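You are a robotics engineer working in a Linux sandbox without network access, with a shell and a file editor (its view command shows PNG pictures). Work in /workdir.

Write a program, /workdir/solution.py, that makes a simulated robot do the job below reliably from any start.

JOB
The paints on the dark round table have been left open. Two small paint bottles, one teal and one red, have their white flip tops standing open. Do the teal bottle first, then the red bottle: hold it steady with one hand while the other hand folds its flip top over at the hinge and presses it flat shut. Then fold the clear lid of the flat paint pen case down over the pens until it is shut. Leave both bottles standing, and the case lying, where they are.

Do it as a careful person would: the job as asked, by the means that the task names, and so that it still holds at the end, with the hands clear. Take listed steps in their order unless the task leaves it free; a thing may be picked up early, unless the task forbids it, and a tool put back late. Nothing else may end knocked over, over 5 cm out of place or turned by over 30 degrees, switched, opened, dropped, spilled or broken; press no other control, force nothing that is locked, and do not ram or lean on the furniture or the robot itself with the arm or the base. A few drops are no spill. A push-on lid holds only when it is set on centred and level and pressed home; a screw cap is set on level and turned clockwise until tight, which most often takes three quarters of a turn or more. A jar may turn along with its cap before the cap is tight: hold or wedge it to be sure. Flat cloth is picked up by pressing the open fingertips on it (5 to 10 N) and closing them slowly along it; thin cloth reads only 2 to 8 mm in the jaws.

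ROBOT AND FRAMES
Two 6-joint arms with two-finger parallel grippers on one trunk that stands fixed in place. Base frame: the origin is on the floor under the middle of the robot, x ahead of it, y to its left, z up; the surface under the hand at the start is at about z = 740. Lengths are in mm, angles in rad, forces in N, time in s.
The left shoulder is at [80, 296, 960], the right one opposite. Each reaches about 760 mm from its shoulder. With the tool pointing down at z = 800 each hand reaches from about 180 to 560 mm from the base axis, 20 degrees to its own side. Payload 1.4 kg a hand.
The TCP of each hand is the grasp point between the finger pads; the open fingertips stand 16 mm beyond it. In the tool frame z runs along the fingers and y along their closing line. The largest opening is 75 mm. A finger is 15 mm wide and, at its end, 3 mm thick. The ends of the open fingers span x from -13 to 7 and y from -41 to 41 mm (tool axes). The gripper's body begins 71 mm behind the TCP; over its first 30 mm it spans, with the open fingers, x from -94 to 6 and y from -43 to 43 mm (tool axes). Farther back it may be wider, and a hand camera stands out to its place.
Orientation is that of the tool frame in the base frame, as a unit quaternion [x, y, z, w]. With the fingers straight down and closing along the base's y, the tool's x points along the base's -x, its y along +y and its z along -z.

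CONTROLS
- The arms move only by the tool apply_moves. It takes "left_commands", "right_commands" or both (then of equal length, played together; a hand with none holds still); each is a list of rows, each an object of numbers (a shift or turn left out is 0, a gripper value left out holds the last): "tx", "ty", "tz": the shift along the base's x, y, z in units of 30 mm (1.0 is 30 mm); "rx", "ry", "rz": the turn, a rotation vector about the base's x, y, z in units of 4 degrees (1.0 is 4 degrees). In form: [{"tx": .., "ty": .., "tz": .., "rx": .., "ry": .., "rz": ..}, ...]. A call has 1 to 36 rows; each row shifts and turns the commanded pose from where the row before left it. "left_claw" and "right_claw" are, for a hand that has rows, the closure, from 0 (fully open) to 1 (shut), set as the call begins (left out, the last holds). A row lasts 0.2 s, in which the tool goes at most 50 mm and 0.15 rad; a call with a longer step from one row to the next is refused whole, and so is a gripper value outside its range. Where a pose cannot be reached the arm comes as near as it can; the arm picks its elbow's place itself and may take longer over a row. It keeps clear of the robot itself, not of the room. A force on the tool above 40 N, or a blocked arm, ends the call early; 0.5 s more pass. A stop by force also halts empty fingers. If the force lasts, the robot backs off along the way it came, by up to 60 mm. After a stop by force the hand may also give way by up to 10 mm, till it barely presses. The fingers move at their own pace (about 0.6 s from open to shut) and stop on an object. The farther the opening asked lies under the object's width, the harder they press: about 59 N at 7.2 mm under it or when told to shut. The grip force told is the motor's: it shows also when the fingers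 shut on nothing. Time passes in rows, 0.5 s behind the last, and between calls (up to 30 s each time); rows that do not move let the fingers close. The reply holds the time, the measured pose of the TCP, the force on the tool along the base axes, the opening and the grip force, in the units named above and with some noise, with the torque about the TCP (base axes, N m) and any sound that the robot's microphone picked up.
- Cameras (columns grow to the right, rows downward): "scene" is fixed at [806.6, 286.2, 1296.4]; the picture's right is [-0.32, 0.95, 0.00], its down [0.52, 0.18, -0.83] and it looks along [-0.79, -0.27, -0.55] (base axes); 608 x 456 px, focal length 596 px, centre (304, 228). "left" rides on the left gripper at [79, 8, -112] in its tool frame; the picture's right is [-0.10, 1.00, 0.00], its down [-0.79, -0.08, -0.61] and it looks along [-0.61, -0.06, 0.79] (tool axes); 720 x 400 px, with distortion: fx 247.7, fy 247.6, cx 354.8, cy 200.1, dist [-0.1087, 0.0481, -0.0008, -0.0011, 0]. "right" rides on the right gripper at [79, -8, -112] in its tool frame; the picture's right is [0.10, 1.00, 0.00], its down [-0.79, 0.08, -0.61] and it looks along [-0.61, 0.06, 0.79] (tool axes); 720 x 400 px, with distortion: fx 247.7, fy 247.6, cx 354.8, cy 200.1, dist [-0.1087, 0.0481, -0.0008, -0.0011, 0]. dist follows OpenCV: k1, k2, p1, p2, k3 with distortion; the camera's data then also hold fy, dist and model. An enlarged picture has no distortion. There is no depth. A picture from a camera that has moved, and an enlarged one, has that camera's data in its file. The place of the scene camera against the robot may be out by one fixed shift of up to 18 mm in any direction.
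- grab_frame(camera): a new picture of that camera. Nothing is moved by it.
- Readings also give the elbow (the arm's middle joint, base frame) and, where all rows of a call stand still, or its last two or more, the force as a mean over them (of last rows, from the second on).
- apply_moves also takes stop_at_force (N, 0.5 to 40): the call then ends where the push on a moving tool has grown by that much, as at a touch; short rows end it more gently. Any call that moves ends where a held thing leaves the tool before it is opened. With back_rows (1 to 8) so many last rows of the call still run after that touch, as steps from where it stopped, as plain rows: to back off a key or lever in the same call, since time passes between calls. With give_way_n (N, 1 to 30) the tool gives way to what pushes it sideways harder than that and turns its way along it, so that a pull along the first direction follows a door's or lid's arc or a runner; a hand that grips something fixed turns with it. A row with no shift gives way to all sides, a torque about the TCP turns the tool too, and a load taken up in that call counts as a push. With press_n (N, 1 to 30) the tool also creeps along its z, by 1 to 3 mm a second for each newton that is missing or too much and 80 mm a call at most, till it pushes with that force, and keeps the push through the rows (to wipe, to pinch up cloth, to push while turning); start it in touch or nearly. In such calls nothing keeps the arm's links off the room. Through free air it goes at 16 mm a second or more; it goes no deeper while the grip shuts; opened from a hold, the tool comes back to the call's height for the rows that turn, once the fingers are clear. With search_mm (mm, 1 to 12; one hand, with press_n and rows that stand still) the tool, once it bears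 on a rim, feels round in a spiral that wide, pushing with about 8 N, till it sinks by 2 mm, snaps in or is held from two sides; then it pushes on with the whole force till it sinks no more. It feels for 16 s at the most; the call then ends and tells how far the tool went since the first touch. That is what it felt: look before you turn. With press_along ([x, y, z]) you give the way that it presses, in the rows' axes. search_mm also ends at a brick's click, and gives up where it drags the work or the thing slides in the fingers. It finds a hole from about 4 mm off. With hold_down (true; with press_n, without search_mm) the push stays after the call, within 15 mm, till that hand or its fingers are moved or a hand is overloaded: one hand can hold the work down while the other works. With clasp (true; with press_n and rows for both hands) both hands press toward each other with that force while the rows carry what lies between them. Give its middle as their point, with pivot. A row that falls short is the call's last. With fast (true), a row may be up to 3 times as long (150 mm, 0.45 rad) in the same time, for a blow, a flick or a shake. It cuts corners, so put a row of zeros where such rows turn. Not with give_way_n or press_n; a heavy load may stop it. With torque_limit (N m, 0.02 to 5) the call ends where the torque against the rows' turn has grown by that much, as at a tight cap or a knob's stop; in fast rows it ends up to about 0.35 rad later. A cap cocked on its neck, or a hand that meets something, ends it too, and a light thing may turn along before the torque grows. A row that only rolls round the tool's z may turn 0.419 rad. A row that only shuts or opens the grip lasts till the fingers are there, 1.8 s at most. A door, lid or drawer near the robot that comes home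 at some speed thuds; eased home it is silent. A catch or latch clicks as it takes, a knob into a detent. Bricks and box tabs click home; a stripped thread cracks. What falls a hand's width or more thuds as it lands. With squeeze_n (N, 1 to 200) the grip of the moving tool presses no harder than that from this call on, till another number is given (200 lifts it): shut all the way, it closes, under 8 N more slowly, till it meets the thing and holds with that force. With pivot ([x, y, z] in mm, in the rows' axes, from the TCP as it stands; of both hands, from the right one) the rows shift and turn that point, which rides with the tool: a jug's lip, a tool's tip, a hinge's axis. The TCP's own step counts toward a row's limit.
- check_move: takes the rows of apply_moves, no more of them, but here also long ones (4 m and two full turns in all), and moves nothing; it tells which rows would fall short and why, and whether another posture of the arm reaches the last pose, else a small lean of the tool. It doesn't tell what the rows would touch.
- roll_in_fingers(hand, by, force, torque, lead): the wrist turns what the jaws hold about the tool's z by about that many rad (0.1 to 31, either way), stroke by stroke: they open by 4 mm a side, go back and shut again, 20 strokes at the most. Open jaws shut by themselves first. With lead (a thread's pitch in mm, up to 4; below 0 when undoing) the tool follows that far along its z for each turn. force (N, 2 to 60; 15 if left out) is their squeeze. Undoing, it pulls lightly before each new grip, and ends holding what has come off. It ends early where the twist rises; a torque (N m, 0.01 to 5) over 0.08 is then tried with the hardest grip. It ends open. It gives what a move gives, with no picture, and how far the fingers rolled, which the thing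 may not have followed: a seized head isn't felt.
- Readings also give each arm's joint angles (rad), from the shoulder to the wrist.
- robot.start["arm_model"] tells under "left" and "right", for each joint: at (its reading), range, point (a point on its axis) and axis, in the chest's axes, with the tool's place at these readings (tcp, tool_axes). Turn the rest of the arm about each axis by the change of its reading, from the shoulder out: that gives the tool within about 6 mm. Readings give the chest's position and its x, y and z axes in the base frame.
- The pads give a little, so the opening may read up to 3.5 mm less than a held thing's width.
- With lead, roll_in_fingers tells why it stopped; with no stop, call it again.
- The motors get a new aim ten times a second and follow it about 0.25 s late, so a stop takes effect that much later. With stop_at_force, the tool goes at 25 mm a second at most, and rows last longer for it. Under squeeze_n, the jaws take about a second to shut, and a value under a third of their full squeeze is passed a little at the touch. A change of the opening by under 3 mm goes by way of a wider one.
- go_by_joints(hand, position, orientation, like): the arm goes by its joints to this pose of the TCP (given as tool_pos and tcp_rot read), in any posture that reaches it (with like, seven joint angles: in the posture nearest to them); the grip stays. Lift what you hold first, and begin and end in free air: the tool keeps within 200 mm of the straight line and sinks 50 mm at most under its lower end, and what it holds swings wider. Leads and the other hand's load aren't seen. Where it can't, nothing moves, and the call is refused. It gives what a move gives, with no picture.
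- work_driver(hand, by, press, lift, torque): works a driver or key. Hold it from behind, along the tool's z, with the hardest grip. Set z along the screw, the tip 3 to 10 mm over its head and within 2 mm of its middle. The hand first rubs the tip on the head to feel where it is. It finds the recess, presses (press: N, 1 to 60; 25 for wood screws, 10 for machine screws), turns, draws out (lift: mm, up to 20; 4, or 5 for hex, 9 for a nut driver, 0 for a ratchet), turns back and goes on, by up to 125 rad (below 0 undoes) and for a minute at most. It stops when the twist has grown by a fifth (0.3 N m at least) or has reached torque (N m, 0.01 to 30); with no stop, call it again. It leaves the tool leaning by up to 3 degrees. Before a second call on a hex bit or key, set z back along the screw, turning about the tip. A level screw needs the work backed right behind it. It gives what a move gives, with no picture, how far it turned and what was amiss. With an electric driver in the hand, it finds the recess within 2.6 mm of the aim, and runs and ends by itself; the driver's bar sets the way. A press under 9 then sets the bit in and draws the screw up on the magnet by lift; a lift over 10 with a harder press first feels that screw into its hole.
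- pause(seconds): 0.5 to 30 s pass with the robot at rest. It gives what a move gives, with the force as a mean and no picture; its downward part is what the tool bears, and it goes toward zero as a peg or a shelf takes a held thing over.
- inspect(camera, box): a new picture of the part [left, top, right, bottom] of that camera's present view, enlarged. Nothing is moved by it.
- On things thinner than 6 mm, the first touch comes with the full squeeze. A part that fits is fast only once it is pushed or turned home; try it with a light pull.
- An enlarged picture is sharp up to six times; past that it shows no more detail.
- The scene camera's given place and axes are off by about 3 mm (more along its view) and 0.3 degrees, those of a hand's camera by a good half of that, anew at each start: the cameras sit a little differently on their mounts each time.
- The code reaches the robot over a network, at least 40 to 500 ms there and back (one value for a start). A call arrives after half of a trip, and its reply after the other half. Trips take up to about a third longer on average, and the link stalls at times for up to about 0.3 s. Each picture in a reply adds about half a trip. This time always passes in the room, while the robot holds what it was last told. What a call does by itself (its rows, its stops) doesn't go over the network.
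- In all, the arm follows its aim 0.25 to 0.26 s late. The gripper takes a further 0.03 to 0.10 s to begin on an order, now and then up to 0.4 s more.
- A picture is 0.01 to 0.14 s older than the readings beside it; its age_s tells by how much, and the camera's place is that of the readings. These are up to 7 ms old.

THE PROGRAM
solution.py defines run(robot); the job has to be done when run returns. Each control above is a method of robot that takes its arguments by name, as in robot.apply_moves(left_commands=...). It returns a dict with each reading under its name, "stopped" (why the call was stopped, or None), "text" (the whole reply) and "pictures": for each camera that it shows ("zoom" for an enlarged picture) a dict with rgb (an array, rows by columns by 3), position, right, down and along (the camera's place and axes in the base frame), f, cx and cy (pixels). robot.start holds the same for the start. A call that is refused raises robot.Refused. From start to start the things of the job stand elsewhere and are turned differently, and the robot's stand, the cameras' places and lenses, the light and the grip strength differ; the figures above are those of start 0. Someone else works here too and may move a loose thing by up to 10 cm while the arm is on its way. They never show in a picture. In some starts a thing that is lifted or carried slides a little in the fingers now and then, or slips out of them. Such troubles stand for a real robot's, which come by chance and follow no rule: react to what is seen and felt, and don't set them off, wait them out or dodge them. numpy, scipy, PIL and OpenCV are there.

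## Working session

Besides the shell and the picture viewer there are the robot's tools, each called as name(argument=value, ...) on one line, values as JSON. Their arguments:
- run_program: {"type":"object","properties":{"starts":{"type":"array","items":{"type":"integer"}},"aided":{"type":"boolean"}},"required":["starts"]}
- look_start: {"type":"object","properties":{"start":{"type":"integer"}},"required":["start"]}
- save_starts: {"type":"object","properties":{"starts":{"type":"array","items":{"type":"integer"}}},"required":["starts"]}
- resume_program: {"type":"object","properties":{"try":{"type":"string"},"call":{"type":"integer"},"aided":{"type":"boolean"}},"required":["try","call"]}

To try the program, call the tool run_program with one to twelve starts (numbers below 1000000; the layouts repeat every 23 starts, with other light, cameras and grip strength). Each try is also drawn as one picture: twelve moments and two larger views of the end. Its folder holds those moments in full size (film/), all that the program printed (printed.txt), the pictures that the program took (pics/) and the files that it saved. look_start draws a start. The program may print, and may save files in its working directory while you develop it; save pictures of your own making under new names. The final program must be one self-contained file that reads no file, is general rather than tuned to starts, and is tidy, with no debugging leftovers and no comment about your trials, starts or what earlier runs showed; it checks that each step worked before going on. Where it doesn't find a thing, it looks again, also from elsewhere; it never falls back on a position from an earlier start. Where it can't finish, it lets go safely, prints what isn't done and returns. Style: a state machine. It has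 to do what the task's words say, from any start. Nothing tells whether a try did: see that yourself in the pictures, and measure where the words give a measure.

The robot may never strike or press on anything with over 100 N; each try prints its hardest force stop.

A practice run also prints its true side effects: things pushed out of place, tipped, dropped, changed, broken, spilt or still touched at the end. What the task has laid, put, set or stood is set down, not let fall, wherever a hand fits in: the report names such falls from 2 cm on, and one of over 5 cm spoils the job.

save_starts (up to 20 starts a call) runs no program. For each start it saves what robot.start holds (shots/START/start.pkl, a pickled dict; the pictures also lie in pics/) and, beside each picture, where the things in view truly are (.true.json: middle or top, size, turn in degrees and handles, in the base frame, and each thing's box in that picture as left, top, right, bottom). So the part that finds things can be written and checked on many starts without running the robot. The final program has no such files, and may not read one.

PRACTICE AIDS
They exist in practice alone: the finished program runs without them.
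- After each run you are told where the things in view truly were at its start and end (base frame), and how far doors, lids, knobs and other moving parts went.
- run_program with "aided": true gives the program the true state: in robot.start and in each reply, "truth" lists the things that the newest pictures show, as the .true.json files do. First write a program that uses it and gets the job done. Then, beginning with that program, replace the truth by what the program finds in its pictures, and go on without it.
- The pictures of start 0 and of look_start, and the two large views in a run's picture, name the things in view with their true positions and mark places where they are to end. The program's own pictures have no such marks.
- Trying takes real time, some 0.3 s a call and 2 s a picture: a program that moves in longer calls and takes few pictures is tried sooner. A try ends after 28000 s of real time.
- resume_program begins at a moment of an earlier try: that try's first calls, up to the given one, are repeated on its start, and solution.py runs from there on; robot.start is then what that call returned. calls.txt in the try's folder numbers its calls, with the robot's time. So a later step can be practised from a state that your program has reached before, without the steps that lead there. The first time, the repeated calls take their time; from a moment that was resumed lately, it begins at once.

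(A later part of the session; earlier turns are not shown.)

run_program(starts=[127,128,129,130,131,132,133,134,135,136,137])

```text
start 127: the program ran to its end; ended at 238 s after 110 calls; force stops 0; side effects: none; picture: runs/018_start127/film.png
truly, at the start (base frame, mm): paint bottle middle [418.0, 149.0, 788.0], turned 87.0 degrees; paint bottle flip top middle [398.0, 150.0, 850.0], turned to 110.0 degrees (shut 0.0, open 150.0); paint bottle middle [368.0, -43.0, 788.0], turned 106.0 degrees; paint bottle flip top middle [349.0, -49.0, 850.0], turned to 110.0 degrees (shut 0.0, open 150.0); paint pen case lid middle [314.0, -4.0, 793.0], turned to 120.0 degrees (shut 0.0, open 170.0); alphabet pad middle [337.0, 311.0, 747.0], turned -127.0 degrees; paint pen middle [300.0, 89.0, 749.0], turned -172.0 degrees; paint pen middle [309.0, 30.0, 749.0], turned -172.0 degrees; paint pen middle [302.0, 77.0, 749.0], turned -172.0 degrees; paint pen middle [307.0, 42.0, 749.0], turned -172.0 degrees; lettering booklet middle [297.0, 361.0, 752.0], turned -109.0 degrees; paint pen middle [304.0, 66.0, 749.0], turned -172.0 degrees; paint pen middle [306.0, 54.0, 749.0], turned -172.0 degrees; paint pen case middle [305.0, 60.0, 747.0], turned -172.0 degrees; stencil pad middle [281.0, 402.0, 742.0], turned -167.0 degrees; black tape weaving middle [473.0, 398.0, 742.0], turned -85.0 degrees
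truly, at the end (base frame, mm): paint bottle middle [416.0, 149.0, 788.0], turned 86.0 degrees; paint bottle flip top middle [417.0, 149.0, 840.0], turned to -0.0 degrees (shut 0.0, open 150.0); paint bottle middle [368.0, -43.0, 788.0], turned 106.0 degrees; paint bottle flip top middle [368.0, -42.0, 840.0], turned to -0.0 degrees (shut 0.0, open 150.0); paint pen case lid middle [305.0, 60.0, 756.0], turned to -0.0 degrees (shut 0.0, open 170.0); lettering booklet middle [297.0, 361.0, 752.0], turned -109.0 degrees; alphabet pad middle [337.0, 311.0, 747.0], turned -127.0 degrees; stencil pad middle [281.0, 402.0, 742.0], turned -167.0 degrees; black tape weaving middle [473.0, 398.0, 742.0], turned -85.0 degrees; paint pen middle [300.0, 90.0, 749.0], turned -172.0 degrees; paint pen middle [302.0, 78.0, 749.0], turned -172.0 degrees; paint pen middle [304.0, 66.0, 749.0], turned -172.0 degrees; paint pen case middle [305.0, 60.0, 747.0], turned -172.0 degrees; paint pen middle [306.0, 54.0, 749.0], turned -172.0 degrees; paint pen middle [307.0, 42.0, 749.0], turned -172.0 degrees; paint pen middle [309.0, 30.0, 749.0], turned -172.0 degrees
truly, parts that move: paint bottle flip top turns from 0 (shut) to 150 (open) degrees: 110 at the start, 110 to 110 on the way, 110 at the end; paint bottle flip top turns from 0 (shut) to 150 (open) degrees: 110 at the start, 110 to 110 on the way, 110 at the end; paint pen case lid turns from 0 (shut) to 170 (open) degrees: 120 at the start, -0 to 120 on the way, -0 at the end; paint bottle flip top turns from 0 (shut) to 150 (open) degrees: 110 at the start, 110 to 110 on the way, 110 at the end; paint bottle flip top turns from 0 (shut) to 150 (open) degrees: 110 at the start, -0 to 110 on the way, -0 at the end; paint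 bottle flip top turns from 0 (shut) to 150 (open) degrees: 110 at the start, 110 to 110 on the way, 110 at the end; paint bottle flip top turns from 0 (shut) to 150 (open) degrees: 110 at the start, -0 to 110 on the way, -0 at the end; paint bottle flip top turns from 0 (shut) to 150 (open) degrees: -0 at the start, -0 to -0 on the way, -0 at the end
Both flip tops and the pen case are shut.

start 128: the program ran to its end; ended at 175 s after 90 calls; force stops 0; side effects: none; picture: runs/018_start128/film.png
truly, at the start (base frame, mm): paint bottle middle [430.0, 100.0, 788.0], turned 180.0 degrees; paint bottle flip top middle [430.0, 80.0, 850.0], turned to 110.0 degrees (shut 0.0, open 150.0); paint bottle middle [320.0, -81.0, 788.0], turned -75.0 degrees; paint bottle flip top middle [339.0, -76.0, 850.0], turned to 110.0 degrees (shut 0.0, open 150.0); paint pen case lid middle [314.0, -4.0, 793.0], turned to 120.0 degrees (shut 0.0, open 170.0); paint pen middle [309.0, 30.0, 749.0], turned -172.0 degrees; paint pen middle [300.0, 89.0, 749.0], turned -172.0 degrees; paint pen middle [302.0, 77.0, 749.0], turned -172.0 degrees; paint pen middle [307.0, 42.0, 749.0], turned -172.0 degrees; paint pen middle [304.0, 66.0, 749.0], turned -172.0 degrees; paint pen middle [306.0, 54.0, 749.0], turned -172.0 degrees; paint pen case middle [305.0, 60.0, 747.0], turned -172.0 degrees; alphabet pad middle [337.0, 311.0, 747.0], turned -127.0 degrees; paint palette middle [505.0, -129.0, 746.0], turned 180.0 degrees; lettering booklet middle [297.0, 361.0, 752.0], turned -109.0 degrees; stencil pad middle [281.0, 402.0, 742.0], turned -167.0 degrees
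truly, at the end (base frame, mm): paint bottle middle [426.0, 99.0, 788.0], turned -180.0 degrees; paint bottle flip top middle [426.0, 100.0, 840.0], turned to -0.0 degrees (shut 0.0, open 150.0); paint bottle middle [319.0, -81.0, 788.0], turned -75.0 degrees; paint bottle flip top middle [318.0, -81.0, 840.0], turned to -0.0 degrees (shut 0.0, open 150.0); paint pen case lid middle [305.0, 60.0, 756.0], turned to -0.0 degrees (shut 0.0, open 170.0); lettering booklet middle [297.0, 361.0, 752.0], turned -109.0 degrees; alphabet pad middle [337.0, 311.0, 747.0], turned -127.0 degrees; stencil pad middle [281.0, 402.0, 742.0], turned -167.0 degrees; black tape weaving middle [473.0, 398.0, 742.0], turned -85.0 degrees; paint pen middle [300.0, 90.0, 749.0], turned -171.0 degrees; paint pen middle [302.0, 78.0, 749.0], turned -171.0 degrees; paint pen middle [304.0, 66.0, 749.0], turned -171.0 degrees; paint pen case middle [305.0, 60.0, 747.0], turned -171.0 degrees; paint pen middle [306.0, 54.0, 749.0], turned -171.0 degrees; paint pen middle [307.0, 42.0, 749.0], turned -171.0 degrees; paint pen middle [309.0, 30.0, 749.0], turned -171.0 degrees
truly, parts that move: paint bottle flip top turns from 0 (shut) to 150 (open) degrees: 110 at the start, 110 to 110 on the way, 110 at the end; paint bottle flip top turns from 0 (shut) to 150 (open) degrees: 110 at the start, 110 to 110 on the way, 110 at the end; paint pen case lid turns from 0 (shut) to 170 (open) degrees: 120 at the start, -0 to 120 on the way, -0 at the end; paint bottle flip top turns from 0 (shut) to 150 (open) degrees: -0 at the start, -0 to -0 on the way, -0 at the end; paint bottle flip top turns from 0 (shut) to 150 (open) degrees: 110 at the start, -0 to 110 on the way, -0 at the end; paint bottle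 flip top turns from 0 (shut) to 150 (open) degrees: -0 at the start, -0 to -0 on the way, -0 at the end; paint bottle flip top turns from 0 (shut) to 150 (open) degrees: 110 at the start, -0 to 110 on the way, -0 at the end; paint bottle flip top turns from 0 (shut) to 150 (open) degrees: -0 at the start, -0 to -0 on the way, -0 at the end
Both flip tops and the pen case are shut.

start 129: the program ran to its end; ended at 194 s after 93 calls; force stops 0; side effects: none; picture: runs/018_start129/film.png
truly, at the start (base frame, mm): paint bottle middle [430.0, 100.0, 788.0], turned 180.0 degrees; paint bottle flip top middle [430.0, 80.0, 850.0], turned to 110.0 degrees (shut 0.0, open 150.0); paint bottle middle [345.0, -86.0, 788.0], turned -142.0 degrees; paint bottle flip top middle [357.0, -102.0, 850.0], turned to 110.0 degrees (shut 0.0, open 150.0); paint pen case lid middle [314.0, -4.0, 793.0], turned to 120.0 degrees (shut 0.0, open 170.0); stencil pad middle [281.0, 402.0, 742.0], turned -167.0 degrees; lettering booklet middle [297.0, 361.0, 752.0], turned -109.0 degrees; paint pen middle [309.0, 30.0, 749.0], turned -172.0 degrees; paint pen middle [307.0, 42.0, 749.0], turned -172.0 degrees; paint pen middle [306.0, 54.0, 749.0], turned -172.0 degrees; paint pen middle [304.0, 66.0, 749.0], turned -172.0 degrees; paint pen case middle [305.0, 60.0, 747.0], turned -172.0 degrees; alphabet pad middle [337.0, 311.0, 747.0], turned -127.0 degrees; paint pen middle [302.0, 77.0, 749.0], turned -172.0 degrees; paint palette middle [505.0, -129.0, 746.0], turned 180.0 degrees; paint pen middle [300.0, 89.0, 749.0], turned -172.0 degrees
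truly, at the end (base frame, mm): paint bottle middle [425.0, 99.0, 788.0], turned 180.0 degrees; paint bottle flip top middle [425.0, 100.0, 840.0], turned to -0.0 degrees (shut 0.0, open 150.0); paint bottle middle [345.0, -86.0, 788.0], turned -142.0 degrees; paint bottle flip top middle [344.0, -85.0, 840.0], turned to -0.0 degrees (shut 0.0, open 150.0); paint pen case lid middle [305.0, 61.0, 756.0], turned to -0.0 degrees (shut 0.0, open 170.0); lettering booklet middle [297.0, 361.0, 752.0], turned -109.0 degrees; alphabet pad middle [337.0, 311.0, 747.0], turned -127.0 degrees; stencil pad middle [281.0, 402.0, 742.0], turned -167.0 degrees; black tape weaving middle [473.0, 398.0, 742.0], turned -85.0 degrees; paint pen middle [300.0, 90.0, 749.0], turned -172.0 degrees; paint pen middle [302.0, 78.0, 749.0], turned -172.0 degrees; paint pen middle [304.0, 66.0, 749.0], turned -172.0 degrees; paint pen case middle [305.0, 60.0, 747.0], turned -172.0 degrees; paint pen middle [306.0, 54.0, 749.0], turned -172.0 degrees; paint pen middle [307.0, 42.0, 749.0], turned -172.0 degrees; paint pen middle [309.0, 30.0, 749.0], turned -172.0 degrees
truly, parts that move: paint bottle flip top turns from 0 (shut) to 150 (open) degrees: 110 at the start, 110 to 110 on the way, 110 at the end; paint bottle flip top turns from 0 (shut) to 150 (open) degrees: 110 at the start, 110 to 110 on the way, 110 at the end; paint pen case lid turns from 0 (shut) to 170 (open) degrees: 120 at the start, -0 to 120 on the way, -0 at the end; paint bottle flip top turns from 0 (shut) to 150 (open) degrees: -0 at the start, -0 to -0 on the way, -0 at the end; paint bottle flip top turns from 0 (shut) to 150 (open) degrees: 110 at the start, -0 to 110 on the way, -0 at the end; paint bottle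 flip top turns from 0 (shut) to 150 (open) degrees: 110 at the start, -0 to 110 on the way, -0 at the end; paint bottle flip top turns from 0 (shut) to 150 (open) degrees: 110 at the start, 110 to 110 on the way, 110 at the end; paint bottle flip top turns from 0 (shut) to 150 (open) degrees: 78.3 at the start, 0 to 78.3 on the way, -0 at the end
Both flip tops and the pen case are shut.

start 130: the program ran to its end; ended at 179 s after 93 calls; force stops 0; side effects: none; picture: runs/018_start130/film.png
truly, at the start (base frame, mm): paint bottle middle [430.0, 50.0, 788.0], turned 180.0 degrees; paint bottle flip top middle [430.0, 30.0, 850.0], turned to 110.0 degrees (shut 0.0, open 150.0); paint bottle middle [376.0, -140.0, 788.0], turned 120.0 degrees; paint bottle flip top middle [359.0, -150.0, 850.0], turned to 110.0 degrees (shut 0.0, open 150.0); paint pen case lid middle [314.0, -54.0, 793.0], turned to 120.0 degrees (shut 0.0, open 170.0); paint pen middle [300.0, 39.0, 749.0], turned -172.0 degrees; paint pen middle [302.0, 27.0, 749.0], turned -172.0 degrees; paint pen middle [304.0, 16.0, 749.0], turned -172.0 degrees; paint pen middle [306.0, 4.0, 749.0], turned -172.0 degrees; paint pen case middle [305.0, 10.0, 747.0], turned -172.0 degrees; paint pen middle [307.0, -8.0, 749.0], turned -172.0 degrees; paint pen middle [309.0, -20.0, 749.0], turned -172.0 degrees; alphabet pad middle [337.0, 261.0, 747.0], turned -127.0 degrees; lettering booklet middle [297.0, 311.0, 752.0], turned -109.0 degrees; paint palette middle [505.0, -179.0, 746.0], turned 180.0 degrees; stencil pad middle [281.0, 352.0, 742.0], turned -167.0 degrees
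truly, at the end (base frame, mm): paint bottle middle [424.0, 51.0, 788.0], turned -176.0 degrees; paint bottle flip top middle [424.0, 52.0, 840.0], turned to -0.0 degrees (shut 0.0, open 150.0); paint bottle middle [376.0, -140.0, 788.0], turned 120.0 degrees; paint bottle flip top middle [377.0, -140.0, 840.0], turned to -0.0 degrees (shut 0.0, open 150.0); paint pen case lid middle [305.0, 10.0, 756.0], turned to -0.0 degrees (shut 0.0, open 170.0); lettering booklet middle [297.0, 311.0, 752.0], turned -109.0 degrees; stencil pad middle [281.0, 352.0, 742.0], turned -167.0 degrees; alphabet pad middle [337.0, 261.0, 747.0], turned -127.0 degrees; black tape weaving middle [473.0, 348.0, 742.0], turned -85.0 degrees; wooden tag middle [465.0, 526.0, 746.0], turned -159.0 degrees; wooden tag middle [465.0, 526.0, 742.0], turned -139.0 degrees; paint pen middle [300.0, 40.0, 749.0], turned -171.0 degrees; paint palette middle [505.0, -179.0, 746.0], turned 180.0 degrees; paint pen middle [302.0, 28.0, 749.0], turned -171.0 degrees; paint pen middle [309.0, -20.0, 749.0], turned -171.0 degrees; paint pen middle [304.0, 16.0, 749.0], turned -171.0 degrees
truly, parts that move: paint bottle flip top turns from 0 (shut) to 150 (open) degrees: 110 at the start, 110 to 110 on the way, 110 at the end; paint bottle flip top turns from 0 (shut) to 150 (open) degrees: 110 at the start, -0 to 110 on the way, -0 at the end; paint pen case lid turns from 0 (shut) to 170 (open) degrees: 120 at the start, -0 to 120 on the way, -0 at the end; paint bottle flip top turns from 0 (shut) to 150 (open) degrees: 110 at the start, 110 to 110 on the way, 110 at the end; paint bottle flip top turns from 0 (shut) to 150 (open) degrees: 110 at the start, 110 to 110 on the way, 110 at the end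; paint bottle flip top turns from 0 (shut) to 150 (open) degrees: 110 at the start, -0 to 110 on the way, -0 at the end; paint bottle flip top turns from 0 (shut) to 150 (open) degrees: -0 at the start, -0 to -0 on the way, -0 at the end
Both flip tops and the pen case are shut.

start 131: the program ran to its end; ended at 184 s after 88 calls; force stops 0; side effects: none; picture: runs/018_start131/film.png
truly, at the start (base frame, mm): paint bottle middle [430.0, 50.0, 788.0], turned 180.0 degrees; paint bottle flip top middle [430.0, 30.0, 850.0], turned to 110.0 degrees (shut 0.0, open 150.0); paint bottle middle [356.0, -84.0, 788.0], turned -78.0 degrees; paint bottle flip top middle [376.0, -80.0, 850.0], turned to 110.0 degrees (shut 0.0, open 150.0); paint pen case lid middle [314.0, -54.0, 793.0], turned to 120.0 degrees (shut 0.0, open 170.0); paint pen middle [300.0, 39.0, 749.0], turned -172.0 degrees; paint pen middle [302.0, 27.0, 749.0], turned -172.0 degrees; alphabet pad middle [337.0, 261.0, 747.0], turned -127.0 degrees; paint pen middle [304.0, 16.0, 749.0], turned -172.0 degrees; paint pen middle [306.0, 4.0, 749.0], turned -172.0 degrees; paint pen case middle [305.0, 10.0, 747.0], turned -172.0 degrees; paint pen middle [307.0, -8.0, 749.0], turned -172.0 degrees; lettering booklet middle [297.0, 311.0, 752.0], turned -109.0 degrees; paint pen middle [309.0, -20.0, 749.0], turned -172.0 degrees; stencil pad middle [281.0, 352.0, 742.0], turned -167.0 degrees; wiggle eye bag middle [551.0, 44.0, 763.0], turned -169.0 degrees
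truly, at the end (base frame, mm): paint bottle middle [427.0, 50.0, 788.0], turned -179.0 degrees; paint bottle flip top middle [427.0, 51.0, 840.0], turned to -0.0 degrees (shut 0.0, open 150.0); paint bottle middle [354.0, -84.0, 788.0], turned -78.0 degrees; paint bottle flip top middle [354.0, -84.0, 840.0], turned to -0.0 degrees (shut 0.0, open 150.0); paint pen case lid middle [305.0, 11.0, 756.0], turned to -0.0 degrees (shut 0.0, open 170.0); lettering booklet middle [297.0, 311.0, 752.0], turned -109.0 degrees; stencil pad middle [281.0, 352.0, 742.0], turned -167.0 degrees; alphabet pad middle [337.0, 261.0, 747.0], turned -127.0 degrees; black tape weaving middle [473.0, 348.0, 742.0], turned -85.0 degrees; paint pen middle [301.0, 40.0, 749.0], turned -172.0 degrees; wooden tag middle [465.0, 526.0, 746.0], turned -159.0 degrees; paint palette middle [505.0, -179.0, 746.0], turned 180.0 degrees; wooden tag middle [465.0, 526.0, 742.0], turned -139.0 degrees; paint pen middle [302.0, 28.0, 749.0], turned -172.0 degrees; paint pen middle [309.0, -19.0, 749.0], turned -172.0 degrees; paint pen middle [304.0, 16.0, 749.0], turned -172.0 degrees
truly, parts that move: paint bottle flip top turns from 0 (shut) to 150 (open) degrees: 110 at the start, 110 to 110 on the way, 110 at the end; paint bottle flip top turns from 0 (shut) to 150 (open) degrees: 110 at the start, 110 to 110 on the way, 110 at the end; paint pen case lid turns from 0 (shut) to 170 (open) degrees: 120 at the start, -0 to 120 on the way, -0 at the end; paint bottle flip top turns from 0 (shut) to 150 (open) degrees: -0 at the start, -0 to -0 on the way, -0 at the end; paint bottle flip top turns from 0 (shut) to 150 (open) degrees: 110 at the start, -0 to 110 on the way, -0 at the end; paint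 bottle flip top turns from 0 (shut) to 150 (open) degrees: 110 at the start, -0 to 110 on the way, -0 at the end; paint bottle flip top turns from 0 (shut) to 150 (open) degrees: -0 at the start, -0 to -0 on the way, -0 at the end
Both flip tops and the pen case are shut.

start 132: the program ran to its end; ended at 192 s after 93 calls; force stops 0; side effects: none; picture: runs/018_start132/film.png
truly, at the start (base frame, mm): paint bottle middle [430.0, 100.0, 788.0], turned 180.0 degrees; paint bottle flip top middle [430.0, 80.0, 850.0], turned to 110.0 degrees (shut 0.0, open 150.0); paint bottle middle [312.0, -89.0, 788.0], turned 62.0 degrees; paint bottle flip top middle [294.0, -80.0, 850.0], turned to 110.0 degrees (shut 0.0, open 150.0); paint pen case lid middle [314.0, -4.0, 793.0], turned to 120.0 degrees (shut 0.0, open 170.0); paint pen middle [300.0, 89.0, 749.0], turned -172.0 degrees; paint pen middle [302.0, 77.0, 749.0], turned -172.0 degrees; paint pen middle [304.0, 66.0, 749.0], turned -172.0 degrees; paint pen middle [306.0, 54.0, 749.0], turned -172.0 degrees; paint pen case middle [305.0, 60.0, 747.0], turned -172.0 degrees; paint pen middle [307.0, 42.0, 749.0], turned -172.0 degrees; paint pen middle [309.0, 30.0, 749.0], turned -172.0 degrees; alphabet pad middle [337.0, 311.0, 747.0], turned -127.0 degrees; paint palette middle [505.0, -129.0, 746.0], turned 180.0 degrees; lettering booklet middle [297.0, 361.0, 752.0], turned -109.0 degrees; wiggle eye bag middle [551.0, 94.0, 763.0], turned -169.0 degrees
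truly, at the end (base frame, mm): paint bottle middle [427.0, 99.0, 788.0], turned 180.0 degrees; paint bottle flip top middle [427.0, 100.0, 840.0], turned to -0.0 degrees (shut 0.0, open 150.0); paint bottle middle [309.0, -89.0, 788.0], turned 60.0 degrees; paint bottle flip top middle [310.0, -89.0, 840.0], turned to -0.0 degrees (shut 0.0, open 150.0); paint pen case lid middle [305.0, 61.0, 756.0], turned to -0.0 degrees (shut 0.0, open 170.0); lettering booklet middle [297.0, 361.0, 752.0], turned -109.0 degrees; alphabet pad middle [337.0, 311.0, 747.0], turned -127.0 degrees; stencil pad middle [281.0, 402.0, 742.0], turned -167.0 degrees; black tape weaving middle [473.0, 398.0, 742.0], turned -85.0 degrees; paint pen middle [300.0, 90.0, 749.0], turned -171.0 degrees; paint pen middle [302.0, 78.0, 749.0], turned -171.0 degrees; paint pen middle [304.0, 66.0, 749.0], turned -171.0 degrees; paint pen case middle [305.0, 60.0, 747.0], turned -171.0 degrees; paint pen middle [306.0, 54.0, 749.0], turned -171.0 degrees; paint pen middle [307.0, 42.0, 749.0], turned -171.0 degrees; paint pen middle [309.0, 30.0, 749.0], turned -171.0 degrees
truly, parts that move: paint bottle flip top turns from 0 (shut) to 150 (open) degrees: 110 at the start, 110 to 110 on the way, 110 at the end; paint bottle flip top turns from 0 (shut) to 150 (open) degrees: 110 at the start, 110 to 110 on the way, 110 at the end; paint pen case lid turns from 0 (shut) to 170 (open) degrees: 120 at the start, -0 to 120 on the way, -0 at the end; paint bottle flip top turns from 0 (shut) to 150 (open) degrees: -0 at the start, -0 to -0 on the way, -0 at the end; paint bottle flip top turns from 0 (shut) to 150 (open) degrees: 110 at the start, -0 to 110 on the way, -0 at the end; paint bottle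 flip top turns from 0 (shut) to 150 (open) degrees: 110 at the start, -0 to 110 on the way, -0 at the end; paint bottle flip top turns from 0 (shut) to 150 (open) degrees: -0 at the start, -0 to -0 on the way, -0 at the end; paint bottle flip top turns from 0 (shut) to 150 (open) degrees: 110 at the start, -0 to 110 on the way, -0 at the end
Both flip tops and the pen case are shut.

start 133: the program ran to its end; ended at 184 s after 92 calls; force stops 0; side effects: none; picture: runs/018_start133/film.png
truly, at the start (base frame, mm): paint bottle middle [430.0, 100.0, 788.0], turned 180.0 degrees; paint bottle flip top middle [430.0, 80.0, 850.0], turned to 110.0 degrees (shut 0.0, open 150.0); paint bottle middle [362.0, -142.0, 788.0], turned -3.0 degrees; paint bottle flip top middle [363.0, -122.0, 850.0], turned to 110.0 degrees (shut 0.0, open 150.0); paint pen case lid middle [314.0, -4.0, 793.0], turned to 120.0 degrees (shut 0.0, open 170.0); paint pen middle [300.0, 89.0, 749.0], turned -172.0 degrees; paint pen middle [302.0, 77.0, 749.0], turned -172.0 degrees; paint pen middle [304.0, 66.0, 749.0], turned -172.0 degrees; paint pen middle [309.0, 30.0, 749.0], turned -172.0 degrees; paint pen middle [306.0, 54.0, 749.0], turned -172.0 degrees; paint pen case middle [305.0, 60.0, 747.0], turned -172.0 degrees; paint pen middle [307.0, 42.0, 749.0], turned -172.0 degrees; paint palette middle [505.0, -129.0, 746.0], turned 180.0 degrees; alphabet pad middle [337.0, 311.0, 747.0], turned -127.0 degrees; lettering booklet middle [297.0, 361.0, 752.0], turned -109.0 degrees; wiggle eye bag middle [551.0, 94.0, 763.0], turned -169.0 degrees
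truly, at the end (base frame, mm): paint bottle middle [427.0, 100.0, 788.0], turned 180.0 degrees; paint bottle flip top middle [427.0, 100.0, 840.0], turned to -0.0 degrees (shut 0.0, open 150.0); paint bottle middle [362.0, -142.0, 788.0], turned -3.0 degrees; paint bottle flip top middle [362.0, -142.0, 840.0], turned to -0.0 degrees (shut 0.0, open 150.0); paint pen case lid middle [305.0, 60.0, 756.0], turned to -0.0 degrees (shut 0.0, open 170.0); lettering booklet middle [297.0, 361.0, 752.0], turned -109.0 degrees; alphabet pad middle [337.0, 311.0, 747.0], turned -127.0 degrees; stencil pad middle [281.0, 402.0, 742.0], turned -167.0 degrees; black tape weaving middle [473.0, 398.0, 742.0], turned -85.0 degrees; paint pen middle [300.0, 89.0, 749.0], turned -172.0 degrees; paint pen middle [302.0, 78.0, 749.0], turned -172.0 degrees; paint pen middle [304.0, 66.0, 749.0], turned -172.0 degrees; paint pen case middle [305.0, 60.0, 747.0], turned -172.0 degrees; paint pen middle [306.0, 54.0, 749.0], turned -172.0 degrees; paint pen middle [307.0, 42.0, 749.0], turned -172.0 degrees; paint pen middle [309.0, 30.0, 749.0], turned -172.0 degrees
truly, parts that move: paint bottle flip top turns from 0 (shut) to 150 (open) degrees: 110 at the start, 110 to 110 on the way, 110 at the end; paint bottle flip top turns from 0 (shut) to 150 (open) degrees: 110 at the start, -0 to 110 on the way, -0 at the end; paint pen case lid turns from 0 (shut) to 170 (open) degrees: 120 at the start, -0 to 120 on the way, -0 at the end; paint bottle flip top turns from 0 (shut) to 150 (open) degrees: -0 at the start, -0 to -0 on the way, -0 at the end; paint bottle flip top turns from 0 (shut) to 150 (open) degrees: 110 at the start, -0 to 110 on the way, -0 at the end; paint bottle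 flip top turns from 0 (shut) to 150 (open) degrees: 110 at the start, -0 to 110 on the way, -0 at the end
Both flip tops and the pen case are shut.

start 134: the program ran to its end; ended at 185 s after 96 calls; force stops 0; side effects: none; picture: runs/018_start134/film.png
truly, at the start (base frame, mm): paint bottle middle [430.0, 50.0, 788.0], turned 180.0 degrees; paint bottle flip top middle [430.0, 30.0, 850.0], turned to 110.0 degrees (shut 0.0, open 150.0); paint bottle middle [381.0, -151.0, 788.0], turned 154.0 degrees; paint bottle flip top middle [372.0, -169.0, 850.0], turned to 110.0 degrees (shut 0.0, open 150.0); paint pen case lid middle [314.0, -54.0, 793.0], turned to 120.0 degrees (shut 0.0, open 170.0); paint pen middle [300.0, 39.0, 749.0], turned -172.0 degrees; paint pen middle [302.0, 27.0, 749.0], turned -172.0 degrees; paint pen middle [304.0, 16.0, 749.0], turned -172.0 degrees; paint pen middle [306.0, 4.0, 749.0], turned -172.0 degrees; paint palette middle [505.0, -179.0, 746.0], turned 180.0 degrees; paint pen case middle [305.0, 10.0, 747.0], turned -172.0 degrees; paint pen middle [307.0, -8.0, 749.0], turned -172.0 degrees; alphabet pad middle [337.0, 261.0, 747.0], turned -127.0 degrees; paint pen middle [309.0, -20.0, 749.0], turned -172.0 degrees; lettering booklet middle [297.0, 311.0, 752.0], turned -109.0 degrees; stencil pad middle [281.0, 352.0, 742.0], turned -167.0 degrees
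truly, at the end (base frame, mm): paint bottle middle [430.0, 50.0, 788.0], turned -180.0 degrees; paint bottle flip top middle [430.0, 51.0, 840.0], turned to -0.0 degrees (shut 0.0, open 150.0); paint bottle middle [384.0, -150.0, 788.0], turned 153.0 degrees; paint bottle flip top middle [384.0, -150.0, 840.0], turned to -0.0 degrees (shut 0.0, open 150.0); paint pen case lid middle [305.0, 11.0, 756.0], turned to -0.0 degrees (shut 0.0, open 170.0); lettering booklet middle [297.0, 311.0, 752.0], turned -109.0 degrees; stencil pad middle [281.0, 352.0, 742.0], turned -167.0 degrees; alphabet pad middle [337.0, 261.0, 747.0], turned -127.0 degrees; black tape weaving middle [473.0, 348.0, 742.0], turned -85.0 degrees; wooden tag middle [465.0, 526.0, 746.0], turned -159.0 degrees; wooden tag middle [465.0, 526.0, 742.0], turned -139.0 degrees; paint pen middle [300.0, 40.0, 749.0], turned -171.0 degrees; paint palette middle [505.0, -179.0, 746.0], turned 180.0 degrees; paint pen middle [302.0, 28.0, 749.0], turned -171.0 degrees; paint pen middle [309.0, -20.0, 749.0], turned -171.0 degrees; paint pen middle [304.0, 16.0, 749.0], turned -171.0 degrees
truly, parts that move: paint bottle flip top turns from 0 (shut) to 150 (open) degrees: 110 at the start, 110 to 110 on the way, 110 at the end; paint bottle flip top turns from 0 (shut) to 150 (open) degrees: 110 at the start, 110 to 110 on the way, 110 at the end; paint pen case lid turns from 0 (shut) to 170 (open) degrees: 120 at the start, -0 to 120 on the way, -0 at the end; paint bottle flip top turns from 0 (shut) to 150 (open) degrees: -0 at the start, -0 to -0 on the way, -0 at the end; paint bottle flip top turns from 0 (shut) to 150 (open) degrees: 110 at the start, 10.9 to 110 on the way, 10.9 at the end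; paint bottle flip top turns from 0 (shut) to 150 (open) degrees: -0 at the start, -0 to -0 on the way, -0 at the end; paint bottle flip top turns from 0 (shut) to 150 (open) degrees: 110 at the start, -0 to 110 on the way, -0 at the end
Both flip tops and the pen case are shut.

start 135: the program ran to its end; ended at 244 s after 113 calls; force stops 0; side effects: none; picture: runs/018_start135/film.png
truly, at the start (base frame, mm): paint bottle middle [404.0, 197.0, 788.0], turned 11.0 degrees; paint bottle flip top middle [400.0, 217.0, 850.0], turned to 110.0 degrees (shut 0.0, open 150.0); paint bottle middle [362.0, -70.0, 788.0], turned 73.0 degrees; paint bottle flip top middle [343.0, -64.0, 850.0], turned to 110.0 degrees (shut 0.0, open 150.0); paint pen case lid middle [314.0, 46.0, 793.0], turned to 120.0 degrees (shut 0.0, open 170.0); paint pen middle [300.0, 139.0, 749.0], turned -172.0 degrees; paint pen middle [302.0, 128.0, 749.0], turned -172.0 degrees; paint pen middle [304.0, 116.0, 749.0], turned -172.0 degrees; paint pen middle [306.0, 104.0, 749.0], turned -172.0 degrees; paint pen case middle [305.0, 110.0, 747.0], turned -172.0 degrees; paint pen middle [307.0, 92.0, 749.0], turned -172.0 degrees; paint pen middle [309.0, 80.0, 749.0], turned -172.0 degrees; alphabet pad middle [337.0, 361.0, 747.0], turned -127.0 degrees; lettering booklet middle [297.0, 411.0, 752.0], turned -108.0 degrees; wiggle eye bag middle [551.0, 144.0, 763.0], turned -168.0 degrees; paint palette middle [505.0, -79.0, 746.0], turned 180.0 degrees
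truly, at the end (base frame, mm): paint bottle middle [406.0, 198.0, 788.0], turned 10.0 degrees; paint bottle flip top middle [406.0, 197.0, 840.0], turned to -0.0 degrees (shut 0.0, open 150.0); paint bottle middle [360.0, -70.0, 788.0], turned 72.0 degrees; paint bottle flip top middle [360.0, -71.0, 840.0], turned to -0.0 degrees (shut 0.0, open 150.0); paint pen case lid middle [305.0, 110.0, 756.0], turned to -0.0 degrees (shut 0.0, open 170.0); lettering booklet middle [297.0, 411.0, 752.0], turned -108.0 degrees; alphabet pad middle [337.0, 361.0, 747.0], turned -127.0 degrees; stencil pad middle [281.0, 452.0, 742.0], turned -167.0 degrees; paint pen middle [300.0, 140.0, 749.0], turned -171.0 degrees; paint pen middle [302.0, 128.0, 749.0], turned -171.0 degrees; paint pen middle [304.0, 116.0, 749.0], turned -171.0 degrees; paint pen case middle [305.0, 110.0, 747.0], turned -171.0 degrees; paint pen middle [306.0, 104.0, 749.0], turned -171.0 degrees; paint pen middle [307.0, 92.0, 749.0], turned -171.0 degrees; black tape weaving middle [473.0, 448.0, 742.0], turned -85.0 degrees; paint pen middle [309.0, 80.0, 749.0], turned -171.0 degrees
truly, parts that move: paint bottle flip top turns from 0 (shut) to 150 (open) degrees: 110 at the start, 110 to 110 on the way, 110 at the end; paint bottle flip top turns from 0 (shut) to 150 (open) degrees: 110 at the start, 110 to 110 on the way, 110 at the end; paint pen case lid turns from 0 (shut) to 170 (open) degrees: 120 at the start, -0 to 120 on the way, -0 at the end; paint bottle flip top turns from 0 (shut) to 150 (open) degrees: -0 at the start, -0 to -0 on the way, -0 at the end; paint bottle flip top turns from 0 (shut) to 150 (open) degrees: 110 at the start, -0 to 110 on the way, -0 at the end; paint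 bottle flip top turns from 0 (shut) to 150 (open) degrees: 110 at the start, -0 to 110 on the way, -0 at the end
Both flip tops and the pen case are shut.

start 136: the program ran to its end; ended at 192 s after 90 calls; force stops 0; side effects: none; picture: runs/018_start136/film.png
truly, at the start (base frame, mm): paint bottle middle [430.0, 50.0, 788.0], turned 180.0 degrees; paint bottle flip top middle [430.0, 30.0, 850.0], turned to 110.0 degrees (shut 0.0, open 150.0); paint bottle middle [325.0, -132.0, 788.0], turned 40.0 degrees; paint bottle flip top middle [312.0, -117.0, 850.0], turned to 110.0 degrees (shut 0.0, open 150.0); paint pen case lid middle [314.0, -54.0, 793.0], turned to 120.0 degrees (shut 0.0, open 170.0); paint pen middle [300.0, 39.0, 749.0], turned -172.0 degrees; paint pen middle [302.0, 27.0, 749.0], turned -172.0 degrees; paint pen middle [304.0, 16.0, 749.0], turned -172.0 degrees; paint pen middle [306.0, 4.0, 749.0], turned -172.0 degrees; paint pen case middle [305.0, 10.0, 747.0], turned -172.0 degrees; paint pen middle [307.0, -8.0, 749.0], turned -172.0 degrees; paint pen middle [309.0, -20.0, 749.0], turned -172.0 degrees; alphabet pad middle [337.0, 261.0, 747.0], turned -127.0 degrees; lettering booklet middle [297.0, 311.0, 752.0], turned -109.0 degrees; paint palette middle [505.0, -179.0, 746.0], turned 180.0 degrees; stencil pad middle [281.0, 352.0, 742.0], turned -167.0 degrees
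truly, at the end (base frame, mm): paint bottle middle [429.0, 49.0, 788.0], turned -180.0 degrees; paint bottle flip top middle [429.0, 50.0, 840.0], turned to -0.0 degrees (shut 0.0, open 150.0); paint bottle middle [322.0, -132.0, 788.0], turned 41.0 degrees; paint bottle flip top middle [322.0, -132.0, 840.0], turned to -0.0 degrees (shut 0.0, open 150.0); paint pen case lid middle [304.0, 11.0, 756.0], turned to -0.0 degrees (shut 0.0, open 170.0); lettering booklet middle [297.0, 311.0, 752.0], turned -109.0 degrees; stencil pad middle [281.0, 352.0, 742.0], turned -167.0 degrees; alphabet pad middle [337.0, 261.0, 747.0], turned -127.0 degrees; black tape weaving middle [473.0, 348.0, 742.0], turned -85.0 degrees; paint pen middle [300.0, 40.0, 749.0], turned -171.0 degrees; paint palette middle [505.0, -179.0, 746.0], turned 180.0 degrees; wooden tag middle [465.0, 526.0, 746.0], turned -159.0 degrees; wooden tag middle [465.0, 526.0, 742.0], turned -139.0 degrees; paint pen middle [302.0, 28.0, 749.0], turned -171.0 degrees; paint pen middle [309.0, -20.0, 749.0], turned -171.0 degrees; paint pen middle [304.0, 16.0, 749.0], turned -171.0 degrees
truly, parts that move: paint bottle flip top turns from 0 (shut) to 150 (open) degrees: 110 at the start, -0 to 110 on the way, -0 at the end; paint bottle flip top turns from 0 (shut) to 150 (open) degrees: 110 at the start, 110 to 110 on the way, 110 at the end; paint pen case lid turns from 0 (shut) to 170 (open) degrees: 120 at the start, -0 to 120 on the way, -0 at the end; paint bottle flip top turns from 0 (shut) to 150 (open) degrees: -0 at the start, -0 to -0 on the way, -0 at the end; paint bottle flip top turns from 0 (shut) to 150 (open) degrees: -0 at the start, -0 to -0 on the way, -0 at the end; paint bottle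 flip top turns from 0 (shut) to 150 (open) degrees: 110 at the start, -0 to 110 on the way, -0 at the end; paint bottle flip top turns from 0 (shut) to 150 (open) degrees: -0 at the start, -0 to -0 on the way, -0 at the end
Both flip tops and the pen case are shut.

start 137: the program ran to its end; ended at 179 s after 93 calls; force stops 0; side effects: none; picture: runs/018_start137/film.png
truly, at the start (base frame, mm): paint bottle middle [430.0, 50.0, 788.0], turned 180.0 degrees; paint bottle flip top middle [430.0, 30.0, 850.0], turned to 110.0 degrees (shut 0.0, open 150.0); paint bottle middle [358.0, -180.0, 788.0], turned 72.0 degrees; paint bottle flip top middle [339.0, -174.0, 850.0], turned to 110.0 degrees (shut 0.0, open 150.0); paint pen case lid middle [314.0, -54.0, 793.0], turned to 120.0 degrees (shut 0.0, open 170.0); paint pen middle [300.0, 39.0, 749.0], turned -172.0 degrees; paint pen middle [302.0, 27.0, 749.0], turned -172.0 degrees; paint pen middle [304.0, 16.0, 749.0], turned -172.0 degrees; paint pen middle [306.0, 4.0, 749.0], turned -172.0 degrees; paint pen case middle [305.0, 10.0, 747.0], turned -172.0 degrees; paint pen middle [307.0, -8.0, 749.0], turned -172.0 degrees; paint pen middle [309.0, -20.0, 749.0], turned -172.0 degrees; alphabet pad middle [337.0, 261.0, 747.0], turned -127.0 degrees; paint palette middle [505.0, -179.0, 746.0], turned 180.0 degrees; lettering booklet middle [297.0, 311.0, 752.0], turned -109.0 degrees; wiggle eye bag middle [551.0, 44.0, 763.0], turned -169.0 degrees
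truly, at the end (base frame, mm): paint bottle middle [426.0, 50.0, 788.0], turned -179.0 degrees; paint bottle flip top middle [426.0, 50.0, 840.0], turned to -0.0 degrees (shut 0.0, open 150.0); paint bottle middle [359.0, -180.0, 788.0], turned 71.0 degrees; paint bottle flip top middle [359.0, -180.0, 840.0], turned to -0.0 degrees (shut 0.0, open 150.0); paint pen case lid middle [305.0, 10.0, 756.0], turned to -0.0 degrees (shut 0.0, open 170.0); lettering booklet middle [297.0, 311.0, 752.0], turned -109.0 degrees; stencil pad middle [281.0, 352.0, 742.0], turned -167.0 degrees; alphabet pad middle [337.0, 261.0, 747.0], turned -127.0 degrees; black tape weaving middle [473.0, 348.0, 742.0], turned -85.0 degrees; wooden tag middle [465.0, 526.0, 746.0], turned -159.0 degrees; paint pen middle [300.0, 40.0, 749.0], turned -172.0 degrees; wooden tag middle [465.0, 526.0, 742.0], turned -139.0 degrees; paint palette middle [505.0, -179.0, 746.0], turned 180.0 degrees; paint pen middle [302.0, 28.0, 749.0], turned -172.0 degrees; paint pen middle [309.0, -20.0, 749.0], turned -172.0 degrees; paint pen middle [304.0, 16.0, 749.0], turned -172.0 degrees
truly, parts that move: paint bottle flip top turns from 0 (shut) to 150 (open) degrees: 110 at the start, 110 to 110 on the way, 110 at the end; paint bottle flip top turns from 0 (shut) to 150 (open) degrees: 110 at the start, 110 to 110 on the way, 110 at the end; paint pen case lid turns from 0 (shut) to 170 (open) degrees: 120 at the start, -0 to 120 on the way, -0 at the end; paint bottle flip top turns from 0 (shut) to 150 (open) degrees: 110 at the start, -0 to 110 on the way, -0 at the end; paint bottle flip top turns from 0 (shut) to 150 (open) degrees: -0 at the start, -0 to -0 on the way, -0 at the end; paint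 bottle flip top turns from 0 (shut) to 150 (open) degrees: 110 at the start, -0 to 110 on the way, -0 at the end; paint bottle flip top turns from 0 (shut) to 150 (open) degrees: 110 at the start, -0 to 110 on the way, -0 at the end
Both flip tops and the pen case are shut.
```

```bash
cd /workdir; python - <<'P'
import glob,itertools
for d in sorted(glob.glob('runs/015_*')+glob.glob('runs/018_*')):
    L=[l.split() for l in open(d+'/calls.txt') if l[0].isdigit()]
    s=''.join({'apply_moves':'m','inspect':'i','grab_frame':'G'}.get(l[-1],'?') for l in L)
    print(d[-3:],len(L),' '.join(f'{k}{n}' if (n:=len(list(g)))>1 else k for k,g in itertools.groupby(s)))
P
```

```text
115 96 m2 G i4 G i3 G2 m2 i2 m i m i m i m2 i m12 i m4 i m2 i3 m i m2 i m2 i m2 i m9 i m4 i m2 i3 m2 i m11 i m
116 86 m2 G i3 G i3 G2 m2 i2 m i m i m i m2 i m8 i m4 i m2 i2 m i m i m i m3 i m8 i m4 i m2 i2 m i m11 i m
117 93 m2 G i4 G i3 G2 m2 i2 m i m2 i m i m2 i m11 i m4 i m2 i2 m i2 m i m i m i m2 i m8 i m4 i m2 i2 m i m11 i m
118 90 m2 G i4 G i3 G2 m2 i2 m i m i m2 i m3 i m10 i m4 i m2 i2 m i m i m i m2 i m8 i m4 i m2 i2 m i m11 i m
119 148 m2 G i3 G i3 G2 m2 i2 m i2 m i m i m i m2 i m10 i m4 i m2 i2 m i m i m i m2 i m8 i m4 i m2 i3 m i m16 i m i m17 i m3 i3 G2 m3 i3 m17 i m
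120 88 m2 G i3 G i3 G2 m2 i m i m i m i m2 i m10 i m4 i m2 i2 m i m i m i m2 i m8 i m4 i m2 i2 m3 i m11 i m
121 100 m2 G i4 G i3 G2 m2 i2 m i m i m i m2 i m10 i m4 i m2 i3 m i3 m i m i m i m2 i m8 i m4 i m2 i3 m i3 m3 i m11 i m
122 90 m2 G i3 G i3 G2 m2 i2 m i m i m i m2 i m11 i m4 i m2 i2 m i m i m i m3 i m9 i m4 i m2 i2 m i m11 i m
123 89 m2 G i3 G i3 G2 m2 i2 m i m i m i m2 i m11 i m4 i m2 i2 m i m i m i m2 i m9 i m4 i m2 i2 m i m11 i m
124 93 m2 G i4 G i3 G2 m2 i2 m i m i m i m2 i m13 i m4 i m2 i2 m i m i m i m2 i m9 i m4 i m2 i3 m i m11 i m
125 91 m2 G i4 G i3 G2 m2 i2 m i m i m i m2 i m11 i m4 i m2 i2 m i m i m i m2 i m10 i m4 i m2 i2 m i m11 i m
126 91 m2 G i3 G i3 G2 m2 i2 m i m i m i m2 i m11 i m4 i m2 i2 m i m i m i m3 i m8 i m4 i m2 i2 m3 i m11 i m
127 110 m2 G i4 G i3 G2 m2 i m i m i m i m2 i m10 i m4 i m2 i2 m i m i m i m7 i3 G2 m2 i2 m i m i m i m2 i m8 i m4 i m2 i2 m2 i m11 i m
128 90 m2 G i3 G i3 G2 m2 i2 m i2 m i m i m i m2 i m9 i m4 i m2 i2 m i m i m i m2 i m9 i m4 i m2 i2 m i m11 i m
129 93 m2 G i4 G i3 G2 m2 i2 m i m i m i m2 i m12 i m4 i m2 i2 m i m i m i m2 i m10 i m4 i m2 i2 m i m12 i m
130 93 m2 G i3 G i3 G2 m2 i2 m i m i m i m5 i m10 i m4 i m2 i2 m i m i m i m2 i m10 i m4 i m2 i2 m i m12 i m
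131 88 m2 G i4 G i3 G2 m2 i2 m i m i m i m2 i m9 i m4 i m2 i2 m i m i m i m2 i m8 i m4 i m2 i2 m i m12 i m
132 93 m2 G i4 G i3 G2 m2 i2 m i2 m i m i m i m2 i m10 i m4 i m2 i2 m i m i m i m2 i m10 i m4 i m2 i2 m i m11 i m
133 92 m2 G i3 G i3 G2 m2 i2 m i m i m i m2 i m11 i m4 i m2 i2 m i m i m2 i m2 i m9 i m4 i m2 i2 m3 i m11 i m
134 96 m2 G i4 G i3 G2 m2 i2 m i m i m i m3 i m12 i m4 i m2 i2 m i m i m i m3 i m10 i m4 i m2 i2 m2 i m12 i m
135 113 m2 G i3 G i3 G2 m2 i m i m i m2 i m6 i3 G2 m2 i m i m i m i m5 i m8 i m4 i m2 i2 m i2 m i m i m i m2 i m8 i m4 i m2 i2 m i m i m11 i m
136 90 m2 G i3 G i3 G2 m2 i2 m i m i m i m2 i m10 i m4 i m2 i2 m i m i m i m2 i m10 i m4 i m2 i3 m i m11 i m
137 93 m2 G i3 G i3 G2 m2 i2 m i m i m i m2 i m11 i m4 i m2 i2 m i m2 i m i m2 i m11 i m4 i m2 i3 m i m11 i m
```

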